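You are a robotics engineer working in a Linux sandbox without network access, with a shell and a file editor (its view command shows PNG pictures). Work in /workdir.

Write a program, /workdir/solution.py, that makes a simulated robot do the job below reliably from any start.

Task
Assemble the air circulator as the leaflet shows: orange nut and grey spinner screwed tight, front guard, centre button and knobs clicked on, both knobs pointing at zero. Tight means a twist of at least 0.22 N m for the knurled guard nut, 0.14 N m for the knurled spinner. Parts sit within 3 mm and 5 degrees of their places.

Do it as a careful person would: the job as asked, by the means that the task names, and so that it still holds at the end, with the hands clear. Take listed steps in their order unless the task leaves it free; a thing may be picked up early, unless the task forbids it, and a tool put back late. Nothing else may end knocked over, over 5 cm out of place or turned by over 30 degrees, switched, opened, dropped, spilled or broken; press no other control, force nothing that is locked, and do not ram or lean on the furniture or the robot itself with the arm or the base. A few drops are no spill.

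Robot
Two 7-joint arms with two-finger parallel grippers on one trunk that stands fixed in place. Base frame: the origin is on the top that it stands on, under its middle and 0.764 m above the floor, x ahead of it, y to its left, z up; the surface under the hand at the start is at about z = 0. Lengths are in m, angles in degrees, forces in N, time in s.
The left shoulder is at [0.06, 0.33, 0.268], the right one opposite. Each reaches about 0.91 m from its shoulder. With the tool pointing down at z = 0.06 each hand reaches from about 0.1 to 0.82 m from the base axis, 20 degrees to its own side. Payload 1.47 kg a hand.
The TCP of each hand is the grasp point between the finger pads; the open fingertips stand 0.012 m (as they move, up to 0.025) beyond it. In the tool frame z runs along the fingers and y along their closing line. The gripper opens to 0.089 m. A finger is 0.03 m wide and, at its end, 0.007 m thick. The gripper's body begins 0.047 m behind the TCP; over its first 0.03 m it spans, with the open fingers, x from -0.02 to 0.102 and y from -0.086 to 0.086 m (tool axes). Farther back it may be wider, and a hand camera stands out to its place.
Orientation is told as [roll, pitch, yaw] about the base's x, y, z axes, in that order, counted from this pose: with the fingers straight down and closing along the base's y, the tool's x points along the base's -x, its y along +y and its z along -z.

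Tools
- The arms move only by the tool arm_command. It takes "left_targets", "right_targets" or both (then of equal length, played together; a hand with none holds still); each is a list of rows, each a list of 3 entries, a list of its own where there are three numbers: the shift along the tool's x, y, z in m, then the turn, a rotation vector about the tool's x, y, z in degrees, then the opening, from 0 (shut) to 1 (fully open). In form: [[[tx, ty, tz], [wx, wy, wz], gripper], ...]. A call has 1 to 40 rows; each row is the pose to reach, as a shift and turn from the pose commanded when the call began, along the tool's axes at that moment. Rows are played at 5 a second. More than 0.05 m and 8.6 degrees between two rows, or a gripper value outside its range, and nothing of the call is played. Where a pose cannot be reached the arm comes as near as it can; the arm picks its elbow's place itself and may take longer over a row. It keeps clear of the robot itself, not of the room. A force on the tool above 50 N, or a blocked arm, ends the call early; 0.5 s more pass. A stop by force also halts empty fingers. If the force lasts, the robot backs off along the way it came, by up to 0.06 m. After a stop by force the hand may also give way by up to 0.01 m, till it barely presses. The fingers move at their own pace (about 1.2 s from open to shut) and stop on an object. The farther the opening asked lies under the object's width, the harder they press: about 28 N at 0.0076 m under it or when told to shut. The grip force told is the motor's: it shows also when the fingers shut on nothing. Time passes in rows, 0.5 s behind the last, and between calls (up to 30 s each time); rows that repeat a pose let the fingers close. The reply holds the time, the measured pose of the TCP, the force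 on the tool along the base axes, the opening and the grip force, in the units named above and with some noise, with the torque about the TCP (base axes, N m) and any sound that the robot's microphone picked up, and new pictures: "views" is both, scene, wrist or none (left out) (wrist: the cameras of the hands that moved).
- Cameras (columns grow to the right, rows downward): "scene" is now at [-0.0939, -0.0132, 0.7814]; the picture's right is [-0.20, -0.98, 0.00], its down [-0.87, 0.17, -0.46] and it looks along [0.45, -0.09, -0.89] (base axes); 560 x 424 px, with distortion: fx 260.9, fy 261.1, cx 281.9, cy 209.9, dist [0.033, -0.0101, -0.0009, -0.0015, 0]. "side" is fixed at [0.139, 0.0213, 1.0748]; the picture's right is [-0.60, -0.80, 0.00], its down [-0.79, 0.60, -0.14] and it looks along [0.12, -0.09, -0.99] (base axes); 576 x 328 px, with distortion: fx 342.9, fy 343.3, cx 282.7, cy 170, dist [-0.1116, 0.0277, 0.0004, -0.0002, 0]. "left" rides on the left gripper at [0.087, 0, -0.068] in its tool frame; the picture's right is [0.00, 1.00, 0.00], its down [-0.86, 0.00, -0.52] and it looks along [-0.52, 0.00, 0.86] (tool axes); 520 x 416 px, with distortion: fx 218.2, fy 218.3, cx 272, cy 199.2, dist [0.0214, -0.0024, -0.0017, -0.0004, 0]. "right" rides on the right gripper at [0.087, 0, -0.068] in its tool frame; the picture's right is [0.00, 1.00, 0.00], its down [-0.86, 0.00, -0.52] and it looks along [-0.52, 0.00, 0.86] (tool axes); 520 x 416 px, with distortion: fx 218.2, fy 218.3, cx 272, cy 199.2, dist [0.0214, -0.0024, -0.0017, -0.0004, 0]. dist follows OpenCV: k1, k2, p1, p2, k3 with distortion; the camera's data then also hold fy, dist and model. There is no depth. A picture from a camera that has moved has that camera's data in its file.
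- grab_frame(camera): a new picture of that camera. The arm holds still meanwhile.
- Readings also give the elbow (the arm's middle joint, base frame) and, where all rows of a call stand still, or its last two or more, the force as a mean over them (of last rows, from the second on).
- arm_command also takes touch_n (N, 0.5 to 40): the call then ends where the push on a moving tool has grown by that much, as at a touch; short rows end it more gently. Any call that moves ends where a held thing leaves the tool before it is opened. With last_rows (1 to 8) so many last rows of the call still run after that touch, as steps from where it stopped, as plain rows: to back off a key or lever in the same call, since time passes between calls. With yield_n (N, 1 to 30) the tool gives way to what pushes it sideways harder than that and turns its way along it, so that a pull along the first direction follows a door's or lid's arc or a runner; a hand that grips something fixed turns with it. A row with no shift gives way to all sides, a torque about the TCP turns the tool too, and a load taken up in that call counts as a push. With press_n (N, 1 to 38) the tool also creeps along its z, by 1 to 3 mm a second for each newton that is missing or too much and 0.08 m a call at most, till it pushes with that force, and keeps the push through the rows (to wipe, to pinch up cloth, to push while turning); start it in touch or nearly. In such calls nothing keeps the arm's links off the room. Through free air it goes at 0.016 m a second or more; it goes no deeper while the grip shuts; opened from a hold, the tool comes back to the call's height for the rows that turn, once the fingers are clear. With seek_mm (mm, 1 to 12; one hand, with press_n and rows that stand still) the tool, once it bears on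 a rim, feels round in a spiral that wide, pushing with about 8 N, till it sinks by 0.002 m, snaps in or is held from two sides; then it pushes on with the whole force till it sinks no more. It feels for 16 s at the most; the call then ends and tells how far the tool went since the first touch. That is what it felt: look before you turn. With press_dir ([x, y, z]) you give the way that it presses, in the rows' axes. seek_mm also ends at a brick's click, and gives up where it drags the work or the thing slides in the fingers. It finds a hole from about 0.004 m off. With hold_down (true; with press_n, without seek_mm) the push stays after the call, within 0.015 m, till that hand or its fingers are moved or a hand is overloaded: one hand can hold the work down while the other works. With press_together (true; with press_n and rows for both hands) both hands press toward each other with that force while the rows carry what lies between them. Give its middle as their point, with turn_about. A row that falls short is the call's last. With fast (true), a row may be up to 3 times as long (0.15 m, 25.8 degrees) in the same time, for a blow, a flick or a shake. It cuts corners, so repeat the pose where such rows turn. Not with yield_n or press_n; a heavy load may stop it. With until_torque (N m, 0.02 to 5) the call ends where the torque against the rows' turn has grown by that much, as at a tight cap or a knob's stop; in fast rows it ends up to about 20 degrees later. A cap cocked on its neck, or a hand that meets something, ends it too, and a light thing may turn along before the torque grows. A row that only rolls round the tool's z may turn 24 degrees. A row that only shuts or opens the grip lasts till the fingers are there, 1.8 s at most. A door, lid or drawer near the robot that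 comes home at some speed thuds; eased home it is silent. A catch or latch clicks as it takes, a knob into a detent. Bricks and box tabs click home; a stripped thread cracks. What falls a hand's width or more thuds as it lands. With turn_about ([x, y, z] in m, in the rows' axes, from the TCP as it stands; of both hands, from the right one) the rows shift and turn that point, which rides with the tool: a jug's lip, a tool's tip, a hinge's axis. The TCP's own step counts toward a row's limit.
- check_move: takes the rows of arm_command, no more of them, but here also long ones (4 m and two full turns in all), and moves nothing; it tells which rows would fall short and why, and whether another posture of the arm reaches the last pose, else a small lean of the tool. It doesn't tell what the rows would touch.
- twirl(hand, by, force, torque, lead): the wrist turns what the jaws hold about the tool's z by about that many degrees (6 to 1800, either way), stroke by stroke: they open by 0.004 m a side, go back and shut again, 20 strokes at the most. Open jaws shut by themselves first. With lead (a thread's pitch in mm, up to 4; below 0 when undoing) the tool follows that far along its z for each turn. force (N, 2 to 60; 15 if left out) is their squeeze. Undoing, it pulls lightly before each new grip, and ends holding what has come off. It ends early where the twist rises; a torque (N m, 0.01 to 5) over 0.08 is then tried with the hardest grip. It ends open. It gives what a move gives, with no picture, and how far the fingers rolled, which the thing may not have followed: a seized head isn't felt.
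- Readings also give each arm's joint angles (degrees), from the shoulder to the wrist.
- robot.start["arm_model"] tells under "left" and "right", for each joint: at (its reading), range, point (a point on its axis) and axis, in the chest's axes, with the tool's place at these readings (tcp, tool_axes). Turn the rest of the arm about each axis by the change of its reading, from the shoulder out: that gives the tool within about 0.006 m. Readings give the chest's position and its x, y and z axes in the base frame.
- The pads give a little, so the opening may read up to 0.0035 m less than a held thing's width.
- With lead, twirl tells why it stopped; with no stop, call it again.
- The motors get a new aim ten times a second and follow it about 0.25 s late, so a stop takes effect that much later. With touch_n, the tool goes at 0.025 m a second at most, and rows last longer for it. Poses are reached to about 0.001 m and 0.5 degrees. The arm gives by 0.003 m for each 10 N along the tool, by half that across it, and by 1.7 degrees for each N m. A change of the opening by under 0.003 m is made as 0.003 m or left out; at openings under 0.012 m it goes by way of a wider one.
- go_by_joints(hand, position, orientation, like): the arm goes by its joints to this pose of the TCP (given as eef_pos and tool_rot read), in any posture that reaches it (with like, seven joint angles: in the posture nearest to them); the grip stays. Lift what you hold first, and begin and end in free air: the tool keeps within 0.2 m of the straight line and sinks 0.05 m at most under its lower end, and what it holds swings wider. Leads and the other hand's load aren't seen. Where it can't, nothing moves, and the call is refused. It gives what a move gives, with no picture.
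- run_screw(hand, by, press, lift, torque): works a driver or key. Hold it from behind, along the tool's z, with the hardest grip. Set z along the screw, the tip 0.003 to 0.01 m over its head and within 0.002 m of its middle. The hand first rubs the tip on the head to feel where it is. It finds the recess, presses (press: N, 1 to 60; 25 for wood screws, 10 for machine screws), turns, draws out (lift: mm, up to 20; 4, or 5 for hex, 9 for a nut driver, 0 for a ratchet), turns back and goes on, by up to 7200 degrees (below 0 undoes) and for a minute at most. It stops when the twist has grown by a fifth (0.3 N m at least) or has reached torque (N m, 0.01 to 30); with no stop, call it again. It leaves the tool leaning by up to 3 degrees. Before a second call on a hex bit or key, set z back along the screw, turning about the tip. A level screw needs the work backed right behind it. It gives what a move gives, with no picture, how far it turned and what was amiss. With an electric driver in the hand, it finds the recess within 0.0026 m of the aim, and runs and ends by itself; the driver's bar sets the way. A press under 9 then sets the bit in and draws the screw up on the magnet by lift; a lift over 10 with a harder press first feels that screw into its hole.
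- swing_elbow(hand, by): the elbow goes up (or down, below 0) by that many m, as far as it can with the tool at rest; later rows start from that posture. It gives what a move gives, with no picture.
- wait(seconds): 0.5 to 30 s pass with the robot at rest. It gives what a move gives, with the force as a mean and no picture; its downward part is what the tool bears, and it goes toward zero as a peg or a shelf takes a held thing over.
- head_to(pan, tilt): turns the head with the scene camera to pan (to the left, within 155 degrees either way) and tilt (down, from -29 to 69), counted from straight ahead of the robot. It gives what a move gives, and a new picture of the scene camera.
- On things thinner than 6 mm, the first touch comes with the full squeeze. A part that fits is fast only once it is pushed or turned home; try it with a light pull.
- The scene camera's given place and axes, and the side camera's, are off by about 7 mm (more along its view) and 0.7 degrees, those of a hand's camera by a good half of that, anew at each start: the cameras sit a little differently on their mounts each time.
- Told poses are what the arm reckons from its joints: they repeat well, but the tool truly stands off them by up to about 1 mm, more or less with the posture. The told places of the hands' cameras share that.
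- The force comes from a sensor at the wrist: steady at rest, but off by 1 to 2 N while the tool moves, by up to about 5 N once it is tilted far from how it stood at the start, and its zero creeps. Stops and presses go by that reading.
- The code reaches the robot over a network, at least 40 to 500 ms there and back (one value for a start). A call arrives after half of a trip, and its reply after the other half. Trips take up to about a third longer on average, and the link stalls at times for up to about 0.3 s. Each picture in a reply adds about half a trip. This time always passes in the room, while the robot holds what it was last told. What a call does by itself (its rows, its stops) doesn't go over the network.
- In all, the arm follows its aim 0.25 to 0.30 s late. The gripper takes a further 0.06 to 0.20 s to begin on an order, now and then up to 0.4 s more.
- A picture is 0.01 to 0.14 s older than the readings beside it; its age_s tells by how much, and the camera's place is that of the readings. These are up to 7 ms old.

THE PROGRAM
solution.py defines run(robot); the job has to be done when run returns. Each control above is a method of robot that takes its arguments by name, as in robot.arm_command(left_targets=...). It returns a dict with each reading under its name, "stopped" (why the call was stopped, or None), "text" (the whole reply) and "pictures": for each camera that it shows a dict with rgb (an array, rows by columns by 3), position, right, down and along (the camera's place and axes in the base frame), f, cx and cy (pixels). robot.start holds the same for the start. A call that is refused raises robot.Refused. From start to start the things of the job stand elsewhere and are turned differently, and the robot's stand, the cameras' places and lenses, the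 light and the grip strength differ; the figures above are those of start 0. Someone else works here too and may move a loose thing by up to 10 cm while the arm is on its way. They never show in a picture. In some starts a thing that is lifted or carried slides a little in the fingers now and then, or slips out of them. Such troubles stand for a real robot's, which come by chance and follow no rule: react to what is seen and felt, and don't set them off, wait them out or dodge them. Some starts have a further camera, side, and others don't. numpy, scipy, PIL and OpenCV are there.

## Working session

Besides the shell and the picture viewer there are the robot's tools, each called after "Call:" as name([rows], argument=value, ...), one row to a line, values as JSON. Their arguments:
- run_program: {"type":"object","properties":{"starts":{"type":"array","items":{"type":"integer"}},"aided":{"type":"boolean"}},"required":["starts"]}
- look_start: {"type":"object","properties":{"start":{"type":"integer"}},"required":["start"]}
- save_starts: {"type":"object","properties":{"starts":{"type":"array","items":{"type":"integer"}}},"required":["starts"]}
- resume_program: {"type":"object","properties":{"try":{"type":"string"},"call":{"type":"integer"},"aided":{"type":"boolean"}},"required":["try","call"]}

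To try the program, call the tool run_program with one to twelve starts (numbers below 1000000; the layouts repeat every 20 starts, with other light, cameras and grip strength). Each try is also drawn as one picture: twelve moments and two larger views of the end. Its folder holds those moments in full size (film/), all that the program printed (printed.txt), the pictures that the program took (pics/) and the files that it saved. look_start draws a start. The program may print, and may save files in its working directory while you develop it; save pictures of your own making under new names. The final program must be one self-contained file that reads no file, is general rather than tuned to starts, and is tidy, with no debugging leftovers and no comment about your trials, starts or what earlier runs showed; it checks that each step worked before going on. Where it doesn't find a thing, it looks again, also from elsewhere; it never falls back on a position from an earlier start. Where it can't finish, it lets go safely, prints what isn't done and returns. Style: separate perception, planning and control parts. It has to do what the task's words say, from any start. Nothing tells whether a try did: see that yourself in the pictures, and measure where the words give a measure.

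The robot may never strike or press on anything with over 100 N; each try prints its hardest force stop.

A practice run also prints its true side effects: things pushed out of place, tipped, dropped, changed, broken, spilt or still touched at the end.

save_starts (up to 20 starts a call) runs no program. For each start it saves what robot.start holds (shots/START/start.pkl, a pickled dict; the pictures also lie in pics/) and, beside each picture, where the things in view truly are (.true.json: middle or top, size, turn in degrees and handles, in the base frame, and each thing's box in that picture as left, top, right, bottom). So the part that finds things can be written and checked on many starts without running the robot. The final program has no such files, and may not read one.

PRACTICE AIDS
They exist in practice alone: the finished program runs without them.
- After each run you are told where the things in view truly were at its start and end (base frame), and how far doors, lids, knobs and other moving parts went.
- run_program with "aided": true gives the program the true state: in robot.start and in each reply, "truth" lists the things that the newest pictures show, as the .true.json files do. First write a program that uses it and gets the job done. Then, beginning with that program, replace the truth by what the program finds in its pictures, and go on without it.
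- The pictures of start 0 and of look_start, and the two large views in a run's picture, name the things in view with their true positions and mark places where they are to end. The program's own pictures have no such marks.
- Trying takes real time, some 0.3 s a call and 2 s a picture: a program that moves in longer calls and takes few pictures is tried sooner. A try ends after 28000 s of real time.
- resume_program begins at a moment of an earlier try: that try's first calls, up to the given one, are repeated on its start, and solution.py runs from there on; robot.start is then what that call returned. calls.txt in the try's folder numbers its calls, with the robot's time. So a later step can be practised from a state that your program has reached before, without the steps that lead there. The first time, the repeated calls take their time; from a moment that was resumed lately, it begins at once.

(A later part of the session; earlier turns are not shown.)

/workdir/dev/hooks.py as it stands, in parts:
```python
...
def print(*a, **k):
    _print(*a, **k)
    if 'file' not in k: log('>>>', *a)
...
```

Call:
run_program(starts=[200,201,202,203,204,205,206,207,208,209,210,211])

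```text
start 200: the program ran to its end; ended at 1130 s after 618 calls; force stops 0; side effects: none; picture: runs/052_start200/film.png
truly, at the start (base frame, m): fan motor stand middle [0.272, -0.107, 0.082], turned -90.0 degrees; rear fan guard middle [0.361, 0.167, 0.032], turned -90.0 degrees; fan rotor middle [0.205, 0.054, 0.022], turned -90.0 degrees; knurled guard nut middle [0.305, -0.233, 0.015], turned -90.0 degrees; knurled spinner middle [0.21, -0.232, 0.019], turned -90.0 degrees; front fan guard middle [0.359, -0.378, 0.038], turned -90.0 degrees; centre button middle [0.205, -0.307, 0.017], turned -90.0 degrees; fan control knob middle [0.206, 0.183, 0.018], turned -90.0 degrees; fan control knob middle [0.204, -0.397, 0.018], turned -90.0 degrees; air circulator leaflet middle [0.593, -0.02, 0.133], turned -91.0 degrees; rubber mallet middle [0.31, -0.6, 0.029], turned 6.0 degrees; tape measure middle [0.57, -0.325, 0.033], turned -60.0 degrees; air circulator kit board middle [0.295, -0.108, 0.005], turned -90.0 degrees; sponge middle [0.63, -0.53, 0.016]; left tool box catch middle [0.512, -0.777, 0.132], turned to 0.0 degrees (shut 0.0, open 100.0); spray bottle middle [0.63, -0.7, 0.135], turned -70.0 degrees
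truly, at the end (base frame, m): fan motor stand middle [0.269, -0.114, 0.082], turned -84.0 degrees; rear fan guard middle [0.307, -0.11, 0.122], turned 174.0 degrees; fan rotor middle [0.303, -0.112, 0.131], turned -122.0 degrees; knurled guard nut middle [0.308, -0.111, 0.108], turned 98.0 degrees; knurled spinner middle [0.308, -0.111, 0.154], turned -81.0 degrees; front fan guard middle [0.307, -0.11, 0.167], turned -40.0 degrees; centre button middle [0.307, -0.11, 0.195], turned -62.0 degrees; fan control knob middle [0.198, -0.09, 0.046], turned -84.0 degrees; fan control knob middle [0.204, -0.152, 0.046], turned -84.0 degrees; right tool box catch middle [0.288, -0.777, 0.132], turned to 0.0 degrees (shut 0.0, open 100.0); tool box lid middle [0.4, -0.887, 0.166], turned to -0.0 degrees (shut 0.0, open 105.0); white side panel middle [0.401, 0.607, 0.107], turned -77.0 degrees; yellow t-shirt middle [0.027, -0.777, 0.011], its own corners (two of the hem, then the upper outer ends) [[0.136, -0.75, 0.013], [0.135, -0.825, 0.008], [0.056, -0.844, 0.009], [0.056, -0.714, 0.011]], the middle of its top edge [0.138, -0.773, 0.009], 29% lying open; white side panel middle [0.364, 0.862, 0.116], turned -80.0 degrees
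truly, parts that move: left tool box catch turns from 0 (shut) to 100 (open) degrees: 0 at the start, 0 to 0 on the way, 0 at the end; tool box lid turns from 0 (shut) to 105 (open) degrees: -0 at the start, -0 to -0 on the way, -0 at the end; spray bottle trigger turns from 0 (shut) to 20 (open) degrees: -0 at the start, -0 to -0 on the way, -0 at the end; right tool box catch turns from 0 (shut) to 100 (open) degrees: 0 at the start, 0 to 0 on the way, 0 at the end
The air circulator is assembled.

start 201: the program ran to its end; ended at 1159 s after 598 calls; force stops 0; side effects: none; picture: runs/052_start201/film.png
truly, at the start (base frame, m): fan motor stand middle [0.31, 0.05, 0.082], turned -90.0 degrees; rear fan guard middle [0.399, 0.325, 0.032], turned -90.0 degrees; fan rotor middle [0.243, 0.212, 0.022], turned -90.0 degrees; knurled guard nut middle [0.364, -0.081, 0.015], turned 111.0 degrees; knurled spinner middle [0.249, -0.075, 0.019], turned -90.0 degrees; front fan guard middle [0.399, -0.22, 0.038], turned -90.0 degrees; centre button middle [0.244, -0.15, 0.017], turned -90.0 degrees; fan control knob middle [0.244, 0.34, 0.018], turned -90.0 degrees; fan control knob middle [0.244, -0.24, 0.018], turned -90.0 degrees; air circulator leaflet middle [0.631, 0.122, 0.133], turned -91.0 degrees; air circulator kit board middle [0.334, 0.05, 0.005], turned -90.0 degrees; tape measure middle [0.62, -0.175, 0.033], turned -60.0 degrees; rubber mallet middle [0.36, -0.45, 0.029], turned 6.0 degrees; spray bottle trigger middle [0.667, -0.516, 0.225], turned to -0.0 degrees (shut 0.0, open 20.0); sponge middle [0.68, -0.38, 0.016]; blue cloth middle [0.5, 0.495, 0.012], its own corners [[0.455, 0.544, 0.003], [0.451, 0.534, 0.009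], [0.435, 0.524, 0.009], [0.453, 0.542, 0.021]], 29% lying open
truly, at the end (base frame, m): fan motor stand middle [0.31, 0.049, 0.082], turned -90.0 degrees; rear fan guard middle [0.347, 0.049, 0.122], turned -139.0 degrees; fan rotor middle [0.344, 0.047, 0.131], turned -112.0 degrees; knurled guard nut middle [0.348, 0.049, 0.108], turned -12.0 degrees; knurled spinner middle [0.348, 0.049, 0.154], turned -33.0 degrees; front fan guard middle [0.347, 0.049, 0.167], turned -60.0 degrees; centre button middle [0.347, 0.049, 0.195], turned -79.0 degrees; fan control knob middle [0.241, 0.081, 0.046], turned -90.0 degrees; fan control knob middle [0.241, 0.019, 0.046], turned -90.0 degrees; right tool box catch middle [0.338, -0.627, 0.132], turned to 0.0 degrees (shut 0.0, open 100.0); yellow t-shirt middle [0.076, -0.627, 0.011], its own corners (two of the hem, then the upper outer ends) [[0.186, -0.6, 0.013], [0.185, -0.675, 0.008], [0.106, -0.694, 0.009], [0.106, -0.564, 0.011]], the middle of its top edge [0.188, -0.623, 0.009], 29% lying open; tool box lid middle [0.45, -0.737, 0.166], turned to -0.0 degrees (shut 0.0, open 105.0)
truly, parts that move: spray bottle trigger turns from 0 (shut) to 20 (open) degrees: -0 at the start, -0 to -0 on the way, -0 at the end; right tool box catch turns from 0 (shut) to 100 (open) degrees: 0 at the start, 0 to 0 on the way, 0 at the end; left tool box catch turns from 0 (shut) to 100 (open) degrees: 0 at the start, 0 to 0 on the way, 0 at the end; tool box lid turns from 0 (shut) to 105 (open) degrees: -0 at the start, -0 to -0 on the way, -0 at the end
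Mishap: the guard nut slipped out of the fingers.
The air circulator is assembled.

start 202: the program ran to its end; ended at 1176 s after 611 calls; force stops 0; side effects: none; picture: runs/052_start202/film.png
truly, at the start (base frame, m): fan motor stand middle [0.276, 0.07, 0.082], turned -90.0 degrees; rear fan guard middle [0.362, 0.345, 0.032], turned -90.0 degrees; fan rotor middle [0.207, 0.231, 0.022], turned -90.0 degrees; knurled guard nut middle [0.31, -0.055, 0.015], turned -90.0 degrees; knurled spinner middle [0.215, -0.056, 0.019], turned -90.0 degrees; front fan guard middle [0.366, -0.2, 0.038], turned -90.0 degrees; centre button middle [0.211, -0.131, 0.017], turned -90.0 degrees; fan control knob middle [0.207, 0.359, 0.018], turned -90.0 degrees; fan control knob middle [0.212, -0.221, 0.018], turned -90.0 degrees; air circulator leaflet middle [0.586, 0.144, 0.133], turned -90.0 degrees; air circulator kit board middle [0.299, 0.07, 0.005], turned -90.0 degrees; tape measure middle [0.57, -0.125, 0.033], turned -60.0 degrees; rubber mallet middle [0.31, -0.4, 0.029], turned 6.0 degrees; spray bottle trigger middle [0.617, -0.466, 0.225], turned to -0.0 degrees (shut 0.0, open 20.0); sponge middle [0.63, -0.33, 0.016]
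truly, at the end (base frame, m): fan motor stand middle [0.275, 0.069, 0.082], turned -89.0 degrees; rear fan guard middle [0.313, 0.071, 0.122], turned -139.0 degrees; fan rotor middle [0.309, 0.067, 0.131], turned -120.0 degrees; knurled guard nut middle [0.313, 0.069, 0.108], turned -86.0 degrees; knurled spinner middle [0.313, 0.069, 0.154], turned -28.0 degrees; front fan guard middle [0.313, 0.071, 0.167], turned -50.0 degrees; centre button middle [0.313, 0.071, 0.195], turned -80.0 degrees; fan control knob middle [0.206, 0.099, 0.046], turned -87.0 degrees; fan control knob middle [0.207, 0.037, 0.046], turned -90.0 degrees; right tool box catch middle [0.288, -0.577, 0.132], turned to 0.0 degrees (shut 0.0, open 100.0); tool box lid middle [0.4, -0.687, 0.166], turned to -0.0 degrees (shut 0.0, open 105.0); yellow t-shirt middle [0.026, -0.577, 0.011], its own corners (two of the hem, then the upper outer ends) [[0.136, -0.55, 0.013], [0.135, -0.625, 0.008], [0.056, -0.644, 0.009], [0.056, -0.514, 0.011]], the middle of its top edge [0.138, -0.573, 0.009], 29% lying open; white side panel middle [0.402, 0.807, 0.107], turned -77.0 degrees
truly, parts that move: spray bottle trigger turns from 0 (shut) to 20 (open) degrees: -0 at the start, -0 to -0 on the way, -0 at the end; right tool box catch turns from 0 (shut) to 100 (open) degrees: 0 at the start, 0 to 0 on the way, 0 at the end; left tool box catch turns from 0 (shut) to 100 (open) degrees: 0 at the start, 0 to 0 on the way, 0 at the end; tool box lid turns from 0 (shut) to 105 (open) degrees: -0 at the start, -0 to -0 on the way, -0 at the end
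Mishap: the rear guard slipped out of the fingers.
Mishap: the spinner slipped out of the fingers.
The air circulator is assembled.

start 203: the program ran to its end; ended at 1115 s after 634 calls; force stops 0; side effects: none; picture: runs/052_start203/film.png
truly, at the start (base frame, m): fan motor stand middle [0.44, 0.091, 0.082], turned -13.0 degrees; rear fan guard middle [0.412, 0.304, 0.032], turned -91.0 degrees; fan rotor middle [0.254, 0.195, 0.022], turned -91.0 degrees; knurled guard nut middle [0.347, -0.094, 0.015], turned -91.0 degrees; knurled spinner middle [0.252, -0.092, 0.019], turned -91.0 degrees; front fan guard middle [0.399, -0.24, 0.038], turned -91.0 degrees; centre button middle [0.246, -0.167, 0.017], turned -91.0 degrees; fan control knob middle [0.257, 0.323, 0.018], turned -91.0 degrees; fan control knob middle [0.244, -0.257, 0.018], turned -91.0 degrees; air circulator kit board middle [0.34, 0.031, 0.005], turned -91.0 degrees; air circulator leaflet middle [0.641, 0.094, 0.133], turned -89.0 degrees; tape measure middle [0.62, -0.175, 0.033], turned -60.0 degrees; rubber mallet middle [0.36, -0.45, 0.029], turned 6.0 degrees
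truly, at the end (base frame, m): fan motor stand middle [0.438, 0.091, 0.082], turned -13.0 degrees; rear fan guard middle [0.447, 0.128, 0.122], turned -110.0 degrees; fan rotor middle [0.446, 0.124, 0.131], turned -61.0 degrees; knurled guard nut middle [0.447, 0.128, 0.108], turned -66.0 degrees; knurled spinner middle [0.447, 0.128, 0.154], turned -48.0 degrees; front fan guard middle [0.447, 0.128, 0.167], turned -51.0 degrees; centre button middle [0.447, 0.128, 0.195], turned -52.0 degrees; fan control knob middle [0.392, 0.031, 0.046], turned -13.0 degrees; fan control knob middle [0.453, 0.017, 0.046], turned -13.0 degrees; right tool box catch middle [0.338, -0.627, 0.132], turned to 0.0 degrees (shut 0.0, open 100.0); yellow t-shirt middle [0.077, -0.627, 0.011], its own corners (two of the hem, then the upper outer ends) [[0.186, -0.6, 0.013], [0.185, -0.675, 0.008], [0.106, -0.694, 0.009], [0.106, -0.564, 0.011]], the middle of its top edge [0.188, -0.623, 0.009], 29% lying open; tool box lid middle [0.45, -0.737, 0.166], turned to -0.0 degrees (shut 0.0, open 105.0)
truly, parts that move: spray bottle trigger turns from 0 (shut) to 20 (open) degrees: -0 at the start, -0 to -0 on the way, -0 at the end; right tool box catch turns from 0 (shut) to 100 (open) degrees: 0 at the start, 0 to 0 on the way, 0 at the end; left tool box catch turns from 0 (shut) to 100 (open) degrees: 0 at the start, 0 to 0 on the way, 0 at the end; tool box lid turns from 0 (shut) to 105 (open) degrees: -0 at the start, -0 to -0 on the way, -0 at the end
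Mishap: the rotor has moved.
The air circulator is assembled.

start 204: the program ran to its end; ended at 1087 s after 533 calls; force stops 0; side effects: none; picture: runs/052_start204/film.png
truly, at the start (base frame, m): fan motor stand middle [0.274, 0.084, 0.082], turned -90.0 degrees; rear fan guard middle [0.364, 0.359, 0.032], turned -90.0 degrees; fan rotor middle [0.208, 0.246, 0.022], turned -90.0 degrees; knurled guard nut middle [0.306, -0.041, 0.015], turned -90.0 degrees; knurled spinner middle [0.211, -0.04, 0.019], turned -90.0 degrees; front fan guard middle [0.361, -0.186, 0.038], turned -90.0 degrees; centre button middle [0.206, -0.115, 0.017], turned -90.0 degrees; fan control knob middle [0.209, 0.375, 0.018], turned -90.0 degrees; fan control knob middle [0.206, -0.205, 0.018], turned -90.0 degrees; tape measure middle [0.57, -0.125, 0.033], turned -60.0 degrees; rubber mallet middle [0.31, -0.4, 0.029], turned 6.0 degrees; spray bottle trigger middle [0.617, -0.466, 0.225], turned to -0.0 degrees (shut 0.0, open 20.0); air circulator leaflet middle [0.583, 0.16, 0.133], turned -90.0 degrees; sponge middle [0.63, -0.33, 0.016]; air circulator kit board middle [0.297, 0.084, 0.005], turned -90.0 degrees; spray bottle middle [0.63, -0.5, 0.135], turned -70.0 degrees
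truly, at the end (base frame, m): fan motor stand middle [0.275, 0.086, 0.082], turned -90.0 degrees; rear fan guard middle [0.313, 0.087, 0.122], turned -138.0 degrees; fan rotor middle [0.309, 0.084, 0.131], turned -110.0 degrees; knurled guard nut middle [0.313, 0.086, 0.108], turned -63.0 degrees; knurled spinner middle [0.313, 0.086, 0.154], turned -30.0 degrees; front fan guard middle [0.313, 0.087, 0.167], turned -61.0 degrees; centre button middle [0.313, 0.087, 0.195], turned -60.0 degrees; fan control knob middle [0.206, 0.117, 0.046], turned -90.0 degrees; fan control knob middle [0.206, 0.055, 0.046], turned -89.0 degrees; right tool box catch middle [0.288, -0.577, 0.132], turned to 0.0 degrees (shut 0.0, open 100.0); tool box lid middle [0.4, -0.687, 0.166], turned to -0.0 degrees (shut 0.0, open 105.0); yellow t-shirt middle [0.026, -0.577, 0.011], its own corners (two of the hem, then the upper outer ends) [[0.136, -0.55, 0.013], [0.135, -0.625, 0.008], [0.056, -0.644, 0.009], [0.056, -0.514, 0.011]], the middle of its top edge [0.138, -0.573, 0.009], 29% lying open; white side panel middle [0.402, 0.807, 0.107], turned -77.0 degrees
truly, parts that move: spray bottle trigger turns from 0 (shut) to 20 (open) degrees: -0 at the start, -0 to -0 on the way, -0 at the end; left tool box catch turns from 0 (shut) to 100 (open) degrees: 0 at the start, 0 to 0 on the way, 0 at the end; right tool box catch turns from 0 (shut) to 100 (open) degrees: 0 at the start, 0 to 0 on the way, 0 at the end; tool box lid turns from 0 (shut) to 105 (open) degrees: -0 at the start, -0 to -0 on the way, -0 at the end
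The air circulator is assembled.

start 205: the program ran to its end; ended at 1015 s after 533 calls; force stops 0; side effects: none; picture: runs/052_start205/film.png
truly, at the start (base frame, m): fan motor stand middle [0.322, 0.042, 0.082], turned -90.0 degrees; rear fan guard middle [0.412, 0.316, 0.032], turned -90.0 degrees; fan rotor middle [0.256, 0.204, 0.022], turned -90.0 degrees; knurled guard nut middle [0.354, -0.084, 0.015], turned -90.0 degrees; knurled spinner middle [0.259, -0.083, 0.019], turned -90.0 degrees; front fan guard middle [0.408, -0.229, 0.038], turned -90.0 degrees; centre button middle [0.254, -0.158, 0.017], turned -90.0 degrees; fan control knob middle [0.257, 0.332, 0.018], turned -90.0 degrees; fan control knob middle [0.253, -0.248, 0.018], turned -90.0 degrees; rubber mallet middle [0.36, -0.45, 0.029], turned 6.0 degrees; air circulator kit board middle [0.345, 0.041, 0.005], turned -90.0 degrees; air circulator leaflet middle [0.637, 0.103, 0.133], turned -91.0 degrees; tape measure middle [0.62, -0.175, 0.033], turned -60.0 degrees; spray bottle trigger middle [0.667, -0.516, 0.225], turned to -0.0 degrees (shut 0.0, open 20.0); right tool box catch middle [0.338, -0.627, 0.132], turned to 0.0 degrees (shut 0.0, open 100.0); sponge middle [0.68, -0.38, 0.016]
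truly, at the end (base frame, m): fan motor stand middle [0.322, 0.039, 0.082], turned -92.0 degrees; rear fan guard middle [0.36, 0.038, 0.122], turned -132.0 degrees; fan rotor middle [0.356, 0.035, 0.131], turned -111.0 degrees; knurled guard nut middle [0.36, 0.038, 0.108], turned 29.0 degrees; knurled spinner middle [0.36, 0.038, 0.154], turned -37.0 degrees; front fan guard middle [0.36, 0.038, 0.167], turned -60.0 degrees; centre button middle [0.36, 0.038, 0.195], turned -74.0 degrees; fan control knob middle [0.254, 0.072, 0.046], turned -92.0 degrees; fan control knob middle [0.252, 0.01, 0.046], turned -92.0 degrees; right tool box catch middle [0.338, -0.627, 0.132], turned to 0.0 degrees (shut 0.0, open 100.0); yellow t-shirt middle [0.076, -0.627, 0.011], its own corners (two of the hem, then the upper outer ends) [[0.186, -0.6, 0.013], [0.185, -0.675, 0.008], [0.106, -0.694, 0.009], [0.106, -0.564, 0.011]], the middle of its top edge [0.188, -0.623, 0.009], 29% lying open; tool box lid middle [0.45, -0.737, 0.166], turned to -0.0 degrees (shut 0.0, open 105.0)
truly, parts that move: spray bottle trigger turns from 0 (shut) to 20 (open) degrees: -0 at the start, -0 to -0 on the way, -0 at the end; right tool box catch turns from 0 (shut) to 100 (open) degrees: 0 at the start, 0 to 0 on the way, 0 at the end; left tool box catch turns from 0 (shut) to 100 (open) degrees: 0 at the start, 0 to 0 on the way, 0 at the end; tool box lid turns from 0 (shut) to 105 (open) degrees: -0 at the start, -0 to -0 on the way, -0 at the end
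The air circulator is assembled.

start 206: the program ran to its end; ended at 224 s after 148 calls; force stops 0; side effects: none; picture: runs/052_start206/film.png
truly, at the start (base frame, m): fan motor stand middle [0.32, -0.07, 0.082], turned -90.0 degrees; rear fan guard middle [0.41, 0.204, 0.032], turned -90.0 degrees; fan rotor middle [0.254, 0.092, 0.022], turned -90.0 degrees; knurled guard nut middle [0.369, -0.211, 0.015], turned 89.0 degrees; knurled spinner middle [0.257, -0.195, 0.019], turned -90.0 degrees; front fan guard middle [0.406, -0.341, 0.038], turned -90.0 degrees; centre button middle [0.251, -0.27, 0.017], turned -90.0 degrees; fan control knob middle [0.255, 0.22, 0.018], turned -90.0 degrees; fan control knob middle [0.251, -0.36, 0.018], turned -90.0 degrees; air circulator leaflet middle [0.638, -0.001, 0.133], turned -87.0 degrees; air circulator kit board middle [0.343, -0.07, 0.005], turned -90.0 degrees; rubber mallet middle [0.36, -0.55, 0.029], turned 6.0 degrees; tape measure middle [0.62, -0.275, 0.033], turned -60.0 degrees; right tool box catch middle [0.338, -0.727, 0.132], turned to 0.0 degrees (shut 0.0, open 100.0)
truly, at the end (base frame, m): fan motor stand middle [0.32, -0.07, 0.082], turned -90.0 degrees; rear fan guard middle [0.41, 0.204, 0.032], turned -90.0 degrees; fan rotor middle [0.254, 0.092, 0.022], turned -90.0 degrees; knurled guard nut middle [0.369, -0.211, 0.015], turned 89.0 degrees; knurled spinner middle [0.257, -0.195, 0.019], turned -90.0 degrees; front fan guard middle [0.406, -0.341, 0.038], turned -90.0 degrees; centre button middle [0.251, -0.27, 0.017], turned -90.0 degrees; fan control knob middle [0.255, 0.22, 0.018], turned -90.0 degrees; fan control knob middle [0.251,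 -0.36, 0.018], turned -90.0 degrees; right tool box catch middle [0.338, -0.727, 0.132], turned to 0.0 degrees (shut 0.0, open 100.0); yellow t-shirt middle [0.077, -0.727, 0.011], its own corners (two of the hem, then the upper outer ends) [[0.186, -0.7, 0.013], [0.185, -0.775, 0.008], [0.106, -0.794, 0.009], [0.106, -0.664, 0.011]], the middle of its top edge [0.188, -0.723, 0.009], 29% lying open; tool box lid middle [0.45, -0.837, 0.166], turned to -0.0 degrees (shut 0.0, open 105.0); clear screwdriver middle [0.283, 0.704, 0.006], turned -87.0 degrees
truly, parts that move: right tool box catch turns from 0 (shut) to 100 (open) degrees: 0 at the start, 0 to 0 on the way, 0 at the end; left tool box catch turns from 0 (shut) to 100 (open) degrees: 0 at the start, 0 to 0 on the way, 0 at the end; tool box lid turns from 0 (shut) to 105 (open) degrees: -0 at the start, -0 to -0 on the way, -0 at the end; spray bottle trigger turns from 0 (shut) to 20 (open) degrees: -0 at the start, -0 to -0 on the way, -0 at the end
Stopped: the front guard is nowhere to be seen.
Not done: the knob is not mounted; the knob is not mounted; the rear guard is not mounted; the guard nut is not mounted; the rotor is not mounted; the spinner is not mounted; the front guard is not mounted; the centre button is not mounted.

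start 207: the program ran to its end; ended at 1227 s after 568 calls; force stops 0; side effects: none; picture: runs/052_start207/film.png
truly, at the start (base frame, m): fan motor stand middle [0.32, 0.041, 0.082], turned -91.0 degrees; rear fan guard middle [0.413, 0.314, 0.032], turned -91.0 degrees; fan rotor middle [0.256, 0.203, 0.022], turned -91.0 degrees; knurled guard nut middle [0.352, -0.085, 0.015], turned -91.0 degrees; knurled spinner middle [0.257, -0.083, 0.019], turned -91.0 degrees; front fan guard middle [0.404, -0.231, 0.038], turned -91.0 degrees; centre button middle [0.25, -0.158, 0.017], turned -91.0 degrees; fan control knob middle [0.258, 0.332, 0.018], turned -91.0 degrees; fan control knob middle [0.249, -0.248, 0.018], turned -91.0 degrees; air circulator leaflet middle [0.634, 0.101, 0.133], turned -91.0 degrees; air circulator kit board middle [0.344, 0.04, 0.005], turned -91.0 degrees; tape measure middle [0.62, -0.175, 0.033], turned -60.0 degrees; rubber mallet middle [0.36, -0.45, 0.029], turned 6.0 degrees; spray bottle trigger middle [0.667, -0.516, 0.225], turned to -0.0 degrees (shut 0.0, open 20.0); sponge middle [0.68, -0.38, 0.016]; right tool box catch middle [0.338, -0.627, 0.132], turned to 0.0 degrees (shut 0.0, open 100.0)
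truly, at the end (base frame, m): fan motor stand middle [0.319, 0.04, 0.082], turned -91.0 degrees; rear fan guard middle [0.357, 0.039, 0.122], turned -122.0 degrees; fan rotor middle [0.354, 0.037, 0.131], turned -112.0 degrees; knurled guard nut middle [0.357, 0.039, 0.108], turned 16.0 degrees; knurled spinner middle [0.357, 0.039, 0.154], turned -45.0 degrees; front fan guard middle [0.357, 0.039, 0.167], turned -61.0 degrees; centre button middle [0.357, 0.039, 0.195], turned -81.0 degrees; fan control knob middle [0.251, 0.072, 0.046], turned -91.0 degrees; fan control knob middle [0.25, 0.011, 0.046], turned -90.0 degrees; right tool box catch middle [0.338, -0.627, 0.132], turned to 0.0 degrees (shut 0.0, open 100.0); yellow t-shirt middle [0.076, -0.627, 0.011], its own corners (two of the hem, then the upper outer ends) [[0.186, -0.6, 0.013], [0.185, -0.675, 0.008], [0.106, -0.694, 0.009], [0.106, -0.564, 0.011]], the middle of its top edge [0.188, -0.623, 0.009], 29% lying open; tool box lid middle [0.45, -0.737, 0.166], turned to -0.0 degrees (shut 0.0, open 105.0)
truly, parts that move: spray bottle trigger turns from 0 (shut) to 20 (open) degrees: -0 at the start, -0 to -0 on the way, -0 at the end; right tool box catch turns from 0 (shut) to 100 (open) degrees: 0 at the start, 0 to 0 on the way, 0 at the end; left tool box catch turns from 0 (shut) to 100 (open) degrees: 0 at the start, 0 to 0 on the way, 0 at the end; tool box lid turns from 0 (shut) to 105 (open) degrees: -0 at the start, -0 to -0 on the way, -0 at the end
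Mishap: the rear guard slipped out of the fingers.
The air circulator is assembled.

start 208: the program ran to its end; ended at 967 s after 519 calls; force stops 0; side effects: none; picture: runs/052_start208/film.png
truly, at the start (base frame, m): fan motor stand middle [0.289, -0.077, 0.082], turned -84.0 degrees; rear fan guard middle [0.41, 0.195, 0.032], turned -90.0 degrees; fan rotor middle [0.254, 0.082, 0.022], turned -90.0 degrees; knurled guard nut middle [0.355, -0.205, 0.015], turned -90.0 degrees; knurled spinner middle [0.26, -0.205, 0.019], turned -90.0 degrees; front fan guard middle [0.41, -0.35, 0.038], turned -90.0 degrees; centre button middle [0.255, -0.28, 0.017], turned -90.0 degrees; fan control knob middle [0.255, 0.21, 0.018], turned -90.0 degrees; fan control knob middle [0.255, -0.37, 0.018], turned -90.0 degrees; right tool box catch middle [0.338, -0.727, 0.132], turned to 0.0 degrees (shut 0.0, open 100.0); spray bottle trigger middle [0.667, -0.616, 0.225], turned to -0.0 degrees (shut 0.0, open 20.0); rubber mallet middle [0.36, -0.55, 0.029], turned 6.0 degrees; air circulator kit board middle [0.345, -0.08, 0.005], turned -90.0 degrees; air circulator leaflet middle [0.635, 0.0, 0.133], turned -90.0 degrees; left tool box catch middle [0.562, -0.727, 0.132], turned to 0.0 degrees (shut 0.0, open 100.0); tool box lid middle [0.45, -0.837, 0.166], turned to -0.0 degrees (shut 0.0, open 105.0)
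truly, at the end (base frame, m): fan motor stand middle [0.288, -0.079, 0.082], turned -85.0 degrees; rear fan guard middle [0.326, -0.074, 0.122], turned 164.0 degrees; fan rotor middle [0.322, -0.078, 0.131], turned -111.0 degrees; knurled guard nut middle [0.326, -0.075, 0.108], turned -8.0 degrees; knurled spinner middle [0.326, -0.075, 0.154], turned -82.0 degrees; front fan guard middle [0.326, -0.074, 0.167], turned -50.0 degrees; centre button middle [0.326, -0.074, 0.195], turned -61.0 degrees; fan control knob middle [0.217, -0.055, 0.046], turned -84.0 degrees; fan control knob middle [0.223, -0.116, 0.046], turned -75.0 degrees; right tool box catch middle [0.338, -0.727, 0.132], turned to 0.0 degrees (shut 0.0, open 100.0); yellow t-shirt middle [0.076, -0.727, 0.011], its own corners (two of the hem, then the upper outer ends) [[0.186, -0.7, 0.013], [0.185, -0.775, 0.008], [0.106, -0.794, 0.009], [0.105, -0.664, 0.011]], the middle of its top edge [0.188, -0.723, 0.009], 29% lying open; tool box lid middle [0.45, -0.837, 0.166], turned to -0.0 degrees (shut 0.0, open 105.0)
truly, parts that move: right tool box catch turns from 0 (shut) to 100 (open) degrees: 0 at the start, 0 to 0 on the way, 0 at the end; spray bottle trigger turns from 0 (shut) to 20 (open) degrees: -0 at the start, -0 to -0 on the way, -0 at the end; left tool box catch turns from 0 (shut) to 100 (open) degrees: 0 at the start, 0 to 0 on the way, 0 at the end; tool box lid turns from 0 (shut) to 105 (open) degrees: -0 at the start, -0 to -0 on the way, -0 at the end
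Mishap: the guard nut slipped out of the fingers.
Not done: a knob is fast but does not point at zero.

start 209: the program ran to its end; ended at 1146 s after 615 calls; force stops 0; side effects: none; picture: runs/052_start209/film.png
truly, at the start (base frame, m): fan motor stand middle [0.272, 0.07, 0.082], turned -90.0 degrees; rear fan guard middle [0.36, 0.345, 0.032], turned -90.0 degrees; fan rotor middle [0.204, 0.232, 0.022], turned -90.0 degrees; knurled guard nut middle [0.289, -0.038, 0.015], turned -171.0 degrees; knurled spinner middle [0.21, -0.055, 0.019], turned -90.0 degrees; front fan guard middle [0.36, -0.2, 0.038], turned -90.0 degrees; centre button middle [0.205, -0.13, 0.017], turned -90.0 degrees; fan control knob middle [0.205, 0.36, 0.018], turned -90.0 degrees; fan control knob middle [0.205, -0.22, 0.018], turned -90.0 degrees; air circulator leaflet middle [0.583, 0.148, 0.133], turned -91.0 degrees; air circulator kit board middle [0.295, 0.07, 0.005], turned -90.0 degrees; rubber mallet middle [0.31, -0.4, 0.029], turned 6.0 degrees; tape measure middle [0.57, -0.125, 0.033], turned -60.0 degrees; blue cloth middle [0.45, 0.545, 0.012], its own corners [[0.405, 0.594, 0.003], [0.401, 0.584, 0.009], [0.385, 0.574, 0.009], [0.403, 0.592, 0.021]], 29% lying open; spray bottle trigger middle [0.617, -0.466, 0.225], turned to -0.0 degrees (shut 0.0, open 20.0); teal cloth middle [0.585, 0.538, 0.021], its own corners [[0.615, 0.556, 0.003], [0.65, 0.476, 0.013], [0.544, 0.419, 0.005], [0.551, 0.637, 0.007]], 30% lying open
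truly, at the end (base frame, m): fan motor stand middle [0.272, 0.07, 0.082], turned -90.0 degrees; rear fan guard middle [0.31, 0.071, 0.122], turned -139.0 degrees; fan rotor middle [0.306, 0.069, 0.131], turned -121.0 degrees; knurled guard nut middle [0.31, 0.07, 0.108], turned -135.0 degrees; knurled spinner middle [0.31, 0.07, 0.154], turned -45.0 degrees; front fan guard middle [0.31, 0.071, 0.167], turned -50.0 degrees; centre button middle [0.31, 0.071, 0.195], turned -80.0 degrees; fan control knob middle [0.203, 0.101, 0.046], turned -89.0 degrees; fan control knob middle [0.203, 0.039, 0.046], turned -90.0 degrees; right tool box catch middle [0.288, -0.577, 0.132], turned to 0.0 degrees (shut 0.0, open 100.0); tool box lid middle [0.4, -0.687, 0.166], turned to -0.0 degrees (shut 0.0, open 105.0); yellow t-shirt middle [0.026, -0.577, 0.011], its own corners (two of the hem, then the upper outer ends) [[0.136, -0.55, 0.013], [0.135, -0.625, 0.008], [0.056, -0.644, 0.009], [0.056, -0.514, 0.011]], the middle of its top edge [0.138, -0.573, 0.009], 29% lying open; white side panel middle [0.402, 0.807, 0.107], turned -77.0 degrees
truly, parts that move: spray bottle trigger turns from 0 (shut) to 20 (open) degrees: -0 at the start, -0 to -0 on the way, -0 at the end; right tool box catch turns from 0 (shut) to 100 (open) degrees: 0 at the start, 0 to 0 on the way, 0 at the end; left tool box catch turns from 0 (shut) to 100 (open) degrees: 0 at the start, 0 to 0 on the way, 0 at the end; tool box lid turns from 0 (shut) to 105 (open) degrees: -0 at the start, -0 to -0 on the way, -0 at the end
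Mishap: the knob has moved.
The air circulator is assembled.

start 210: the program ran to its end; ended at 942 s after 494 calls; force stops 0; side effects: none; picture: runs/052_start210/film.png
truly, at the start (base frame, m): fan motor stand middle [0.313, -0.17, 0.082], turned -89.0 degrees; rear fan guard middle [0.399, 0.106, 0.032], turned -89.0 degrees; fan rotor middle [0.244, -0.009, 0.022], turned -89.0 degrees; knurled guard nut middle [0.348, -0.294, 0.015], turned -89.0 degrees; knurled spinner middle [0.253, -0.296, 0.019], turned -89.0 degrees; front fan guard middle [0.405, -0.439, 0.038], turned -89.0 degrees; centre button middle [0.249, -0.371, 0.017], turned -89.0 degrees; fan control knob middle [0.243, 0.119, 0.018], turned -89.0 degrees; fan control knob middle [0.25, -0.461, 0.018], turned -89.0 degrees; rubber mallet middle [0.36, -0.65, 0.029], turned 6.0 degrees; air circulator kit board middle [0.337, -0.169, 0.005], turned -89.0 degrees; air circulator leaflet middle [0.643, -0.058, 0.133], turned -91.0 degrees; tape measure middle [0.62, -0.375, 0.033], turned -60.0 degrees; right tool box catch middle [0.338, -0.827, 0.132], turned to 0.0 degrees (shut 0.0, open 100.0); sponge middle [0.68, -0.58, 0.016]; left tool box catch middle [0.562, -0.827, 0.132], turned to 0.0 degrees (shut 0.0, open 100.0)
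truly, at the end (base frame, m): fan motor stand middle [0.31, -0.17, 0.082], turned -91.0 degrees; rear fan guard middle [0.349, -0.171, 0.122], turned -100.0 degrees; fan rotor middle [0.345, -0.172, 0.131], turned -120.0 degrees; knurled guard nut middle [0.349, -0.171, 0.108], turned -2.0 degrees; knurled spinner middle [0.349, -0.171, 0.154], turned -92.0 degrees; front fan guard middle [0.349, -0.171, 0.167], turned -40.0 degrees; centre button middle [0.349, -0.171, 0.195], turned -49.0 degrees; fan control knob middle [0.242, -0.138, 0.046], turned -88.0 degrees; fan control knob middle [0.241, -0.2, 0.046], turned -91.0 degrees; right tool box catch middle [0.338, -0.827, 0.132], turned to 0.0 degrees (shut 0.0, open 100.0); yellow t-shirt middle [0.077, -0.827, 0.011], its own corners (two of the hem, then the upper outer ends) [[0.186, -0.8, 0.013], [0.185, -0.875, 0.008], [0.106, -0.894, 0.009], [0.106, -0.764, 0.011]], the middle of its top edge [0.188, -0.823, 0.009], 29% lying open; white side panel middle [0.414, 0.812, 0.116], turned -80.0 degrees
truly, parts that move: right tool box catch turns from 0 (shut) to 100 (open) degrees: 0 at the start, 0 to 0 on the way, 0 at the end; left tool box catch turns from 0 (shut) to 100 (open) degrees: 0 at the start, 0 to 0 on the way, 0 at the end; tool box lid turns from 0 (shut) to 105 (open) degrees: -0 at the start, -0 to -0 on the way, -0 at the end; spray bottle trigger turns from 0 (shut) to 20 (open) degrees: -0 at the start, -0 to -0 on the way, -0 at the end
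The air circulator is assembled.

start 211: the program ran to its end; ended at 1301 s after 644 calls; force stops 0; side effects: none; picture: runs/052_start211/film.png
truly, at the start (base frame, m): fan motor stand middle [0.278, -0.161, 0.082], turned -90.0 degrees; rear fan guard middle [0.367, 0.114, 0.032], turned -90.0 degrees; fan rotor middle [0.211, 0.001, 0.022], turned -90.0 degrees; knurled guard nut middle [0.311, -0.286, 0.015], turned -90.0 degrees; knurled spinner middle [0.216, -0.286, 0.019], turned -90.0 degrees; front fan guard middle [0.366, -0.431, 0.038], turned -90.0 degrees; centre button middle [0.211, -0.361, 0.017], turned -90.0 degrees; fan control knob middle [0.212, 0.129, 0.018], turned -90.0 degrees; fan control knob middle [0.211, -0.451, 0.018], turned -90.0 degrees; air circulator leaflet middle [0.596, -0.079, 0.133], turned -90.0 degrees; air circulator kit board middle [0.301, -0.161, 0.005], turned -90.0 degrees; spray bottle trigger middle [0.617, -0.716, 0.225], turned to -0.0 degrees (shut 0.0, open 20.0); rubber mallet middle [0.31, -0.65, 0.029], turned 6.0 degrees; tape measure middle [0.57, -0.375, 0.033], turned -60.0 degrees; blue cloth middle [0.45, 0.295, 0.012], its own corners [[0.405, 0.344, 0.003], [0.4, 0.334, 0.009], [0.385, 0.324, 0.009], [0.402, 0.342, 0.021]], 29% lying open; right tool box catch middle [0.288, -0.827, 0.132], turned to 0.0 degrees (shut 0.0, open 100.0)
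truly, at the end (base frame, m): fan motor stand middle [0.275, -0.162, 0.082], turned -93.0 degrees; rear fan guard middle [0.314, -0.164, 0.122], turned -84.0 degrees; fan rotor middle [0.309, -0.165, 0.131], turned -131.0 degrees; knurled guard nut middle [0.313, -0.164, 0.108], turned -87.0 degrees; knurled spinner middle [0.313, -0.164, 0.154], turned 143.0 degrees; front fan guard middle [0.314, -0.164, 0.167], turned -40.0 degrees; centre button middle [0.314, -0.164, 0.195], turned -44.0 degrees; fan control knob middle [0.208, -0.127, 0.046], turned -92.0 degrees; fan control knob middle [0.204, -0.189, 0.046], turned -95.0 degrees; right tool box catch middle [0.288, -0.827, 0.132], turned to 0.0 degrees (shut 0.0, open 100.0); white side panel middle [0.364, 0.812, 0.116], turned -80.0 degrees; white side panel middle [0.401, 0.557, 0.107], turned -77.0 degrees; yellow t-shirt middle [0.027, -0.827, 0.011], its own corners (two of the hem, then the upper outer ends) [[0.136, -0.8, 0.013], [0.135, -0.875, 0.008], [0.056, -0.894, 0.009], [0.056, -0.764, 0.011]], the middle of its top edge [0.138, -0.823, 0.009], 29% lying open
truly, parts that move: spray bottle trigger turns from 0 (shut) to 20 (open) degrees: -0 at the start, -0 to -0 on the way, -0 at the end; right tool box catch turns from 0 (shut) to 100 (open) degrees: 0 at the start, 0 to 0 on the way, 0 at the end; left tool box catch turns from 0 (shut) to 100 (open) degrees: 0 at the start, 0 to 0 on the way, 0 at the end; tool box lid turns from 0 (shut) to 105 (open) degrees: -0 at the start, -0 to -0 on the way, -0 at the end
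Mishap: the rear guard slipped out of the fingers.
Mishap: the fingers did not close on the guard nut.
The air circulator is assembled.
```

```bash
cd /workdir; ls runs/052_start206 runs/052_start206/pics | head -60; ls runs/052_start208/pics | wc -l; head -c 1500 runs/052_start208/calls.txt
```

```text
runs/052_start206:
calls.txt
film
film.png
pics
printed.txt
solution.py

runs/052_start206/pics:
000_left.json
000_left.png
000_right.json
000_right.png
000_scene.json
000_scene.png
000_side.json
000_side.png
016_scene.json
016_scene.png
028_left.json
028_left.png
031_left.json
031_left.png
034_left.json
034_left.png
038_left.json
038_left.png
042_left.json
042_left.png
044_left.json
044_left.png
049_left.json
049_left.png
067_right.json
067_right.png
069_right.json
069_right.png
073_right.json
073_right.png
077_right.json
077_right.png
080_right.json
080_right.png
083_right.json
083_right.png
086_right.json
086_right.png
089_right.json
089_right.png
102_left.json
102_left.png
104_left.json
104_left.png
117_right.json
117_right.png
121_right.json
121_right.png
136_left.json
136_left.png
139_left.json
150
1 1.1 s go_by_joints
2 2.3 s go_by_joints
3 3.6 s go_by_joints
4 5.4 s go_by_joints
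5 6.5 s go_by_joints
6 7.6 s go_by_joints
7 9.5 s go_by_joints
8 10.6 s go_by_joints
9 12.1 s go_by_joints
10 13.9 s go_by_joints
11 15.6 s go_by_joints
12 16.8 s head_to
13 18.0 s go_by_joints
14 19.8 s go_by_joints
15 20.9 s go_by_joints
16 22.0 s go_by_joints
17 23.2 s go_by_joints
18 25.0 s go_by_joints
19 26.1 s go_by_joints
20 27.3 s go_by_joints
21 28.9 s arm_command
22 28.9 s grab_frame
23 30.7 s go_by_joints
24 30.8 s grab_frame
25 32.5 s go_by_joints
26 34.1 s go_by_joints
27 34.1 s grab_frame
28 36.5 s go_by_joints
29 36.5 s grab_frame
30 38.2 s go_by_joints
31 39.8 s go_by_joints
32 39.9 s grab_frame
33 41.6 s go_by_joints
34 41.7 s grab_frame
35 43.3 s go_by_joints
36 44.5 s go_by_joints
37 45.6 s go_by_joints
38 45.6 s grab_frame
39 47.6 s go_by_joints
40 48.8 s go_by_joints
41 50.0 s go_by_joints
42 51.9 s go_by_joints
43 53.9 s go_by_joints
44 55.0 s go_by_joints
45 57.0 s go_by_joints
46 58.2 s go_by_joints
47 60.2 s go_by_joints
48 61.4 s go_by_joints
49 62.8 s go_by_joints
50 64.4 s arm_command
51 64.4 s grab_frame
52 66.2 s go_by_joints
53 66.2 s grab_frame
54 67.9 s go_by_joints
55 69.6 s go_by_joints
56 69.6 s grab_frame
57 72.0 s go_by_joints
58 72.0 s grab_frame
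59 73.7 s go_by_joints
60 75.3 s go_by_joints
61 75.4 s grab_frame
62 77.2 s go_by_joints
63 77.2 s grab_frame
64 79.2 s go_by_joints
65 80.9 s go_by_joints
66 81.0 s grab_frame
67 83.3 s go_by_joints
68 85.2 s 
```

```bash
cd /workdir; ls runs/052_start206/pics | tail -14; cat mont.py | head -30; ls dev; cat runs/052_start206/pics/086_right.json; python - <<'E'
import cv2,glob,numpy as np
fs=sorted(glob.glob('runs/052_start206/pics/*_right.png'))[7:]
print(fs)
ims=[cv2.imread(f) for f in fs][:6]
while len(ims)<6: ims.append(ims[0]*0)
cv2.imwrite('v/a.png',np.vstack([np.hstack(ims[:3]),np.hstack(ims[3:6])]))
E
```

```text
117_right.json
117_right.png
121_right.json
121_right.png
136_left.json
136_left.png
139_left.json
139_left.png
151_right.json
151_right.png
154_right.json
154_right.png
170_left.json
170_left.png
import sys,pickle,cv2,numpy as np
def load(f):
    if f.endswith('.pkl'): return pickle.load(open(f,'rb'))['rgb'][:,:,::-1]
    return cv2.imread(f)
def mont(fs,out,cols=3,scale=1.,rot=False,crop=None):
    ims=[]
    for f in fs:
        i=load(f)
        if crop: i=i[crop[1]:crop[3],crop[0]:crop[2]]
        if rot: i=i[::-1,::-1]
        i=cv2.resize(np.ascontiguousarray(i),None,fx=scale,fy=scale,interpolation=cv2.INTER_CUBIC)
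        cv2.putText(i,f.split('/')[-1][:-4],(3,14),0,0.5,(0,255,255),1)
        ims.append(i)
    H=max(i.shape[0] for i in ims); W=max(i.shape[1] for i in ims)
    ims=[np.pad(i,((0,H-i.shape[0]),(0,W-i.shape[1]),(0,0))) for i in ims]
    while len(ims)%cols: ims.append(np.zeros_like(ims[0]))
    cv2.imwrite(out,np.vstack([np.hstack(ims[k:k+cols]) for k in range(0,len(ims),cols)]))
if __name__=='__main__':
    import argparse
    a=argparse.ArgumentParser(); a.add_argument('fs',nargs='+'); a.add_argument('-c',type=int,default=3); a.add_argument('-s',type=float,default=1); a.add_argument('-r',action='store_true'); a.add_argument('-k',type=int,nargs=4); a.add_argument('-o',default='v/m.png')
    a=a.parse_args(); mont(a.fs,a.o,a.c,a.s,a.r,a.k)
cases.py
collect.py
crop.py
ctl1.py
dims.py
dims2.py
dims3.py
ed.py
hooks.py
lib.py
rs.py
t_aim.py
t_cal.py
t_ch.py
t_ex.py
t_false.py
t_fp.py
t_grip.py
t_guess.py
t_held.py
t_loc.py
t_plan.py
t_plan2.py
t_ptr.py
t_rec.py
t_search.py
t_seat.py
t_slip.py
t_st.py
t_stray.py
t_sum.py
v.py
v2.py
v3.py
v4.py
x1.py
x_knob.py
x_push.py
x_push2.py
x_stiff.py
x_tight.py
x_tight2.py
{"position": [0.4801, -0.235, 0.3962], "right": [-0.0205, -0.9998, 0.0047], "down": [-0.8571, 0.02, 0.5148], "along": [-0.5149, 0.0066, -0.8572], "f": 218.2, "cx": 272.0, "cy": 199.2, "fy": 218.3, "dist": [0.0214, -0.0024, -0.0017, -0.0004, 0], "model": "radial", "age_s": 0.034}['runs/052_start206/pics/086_right.png', 'runs/052_start206/pics/089_right.png', 'runs/052_start206/pics/117_right.png', 'runs/052_start206/pics/121_right.png', 'runs/052_start206/pics/151_right.png', 'runs/052_start206/pics/154_right.png']
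```

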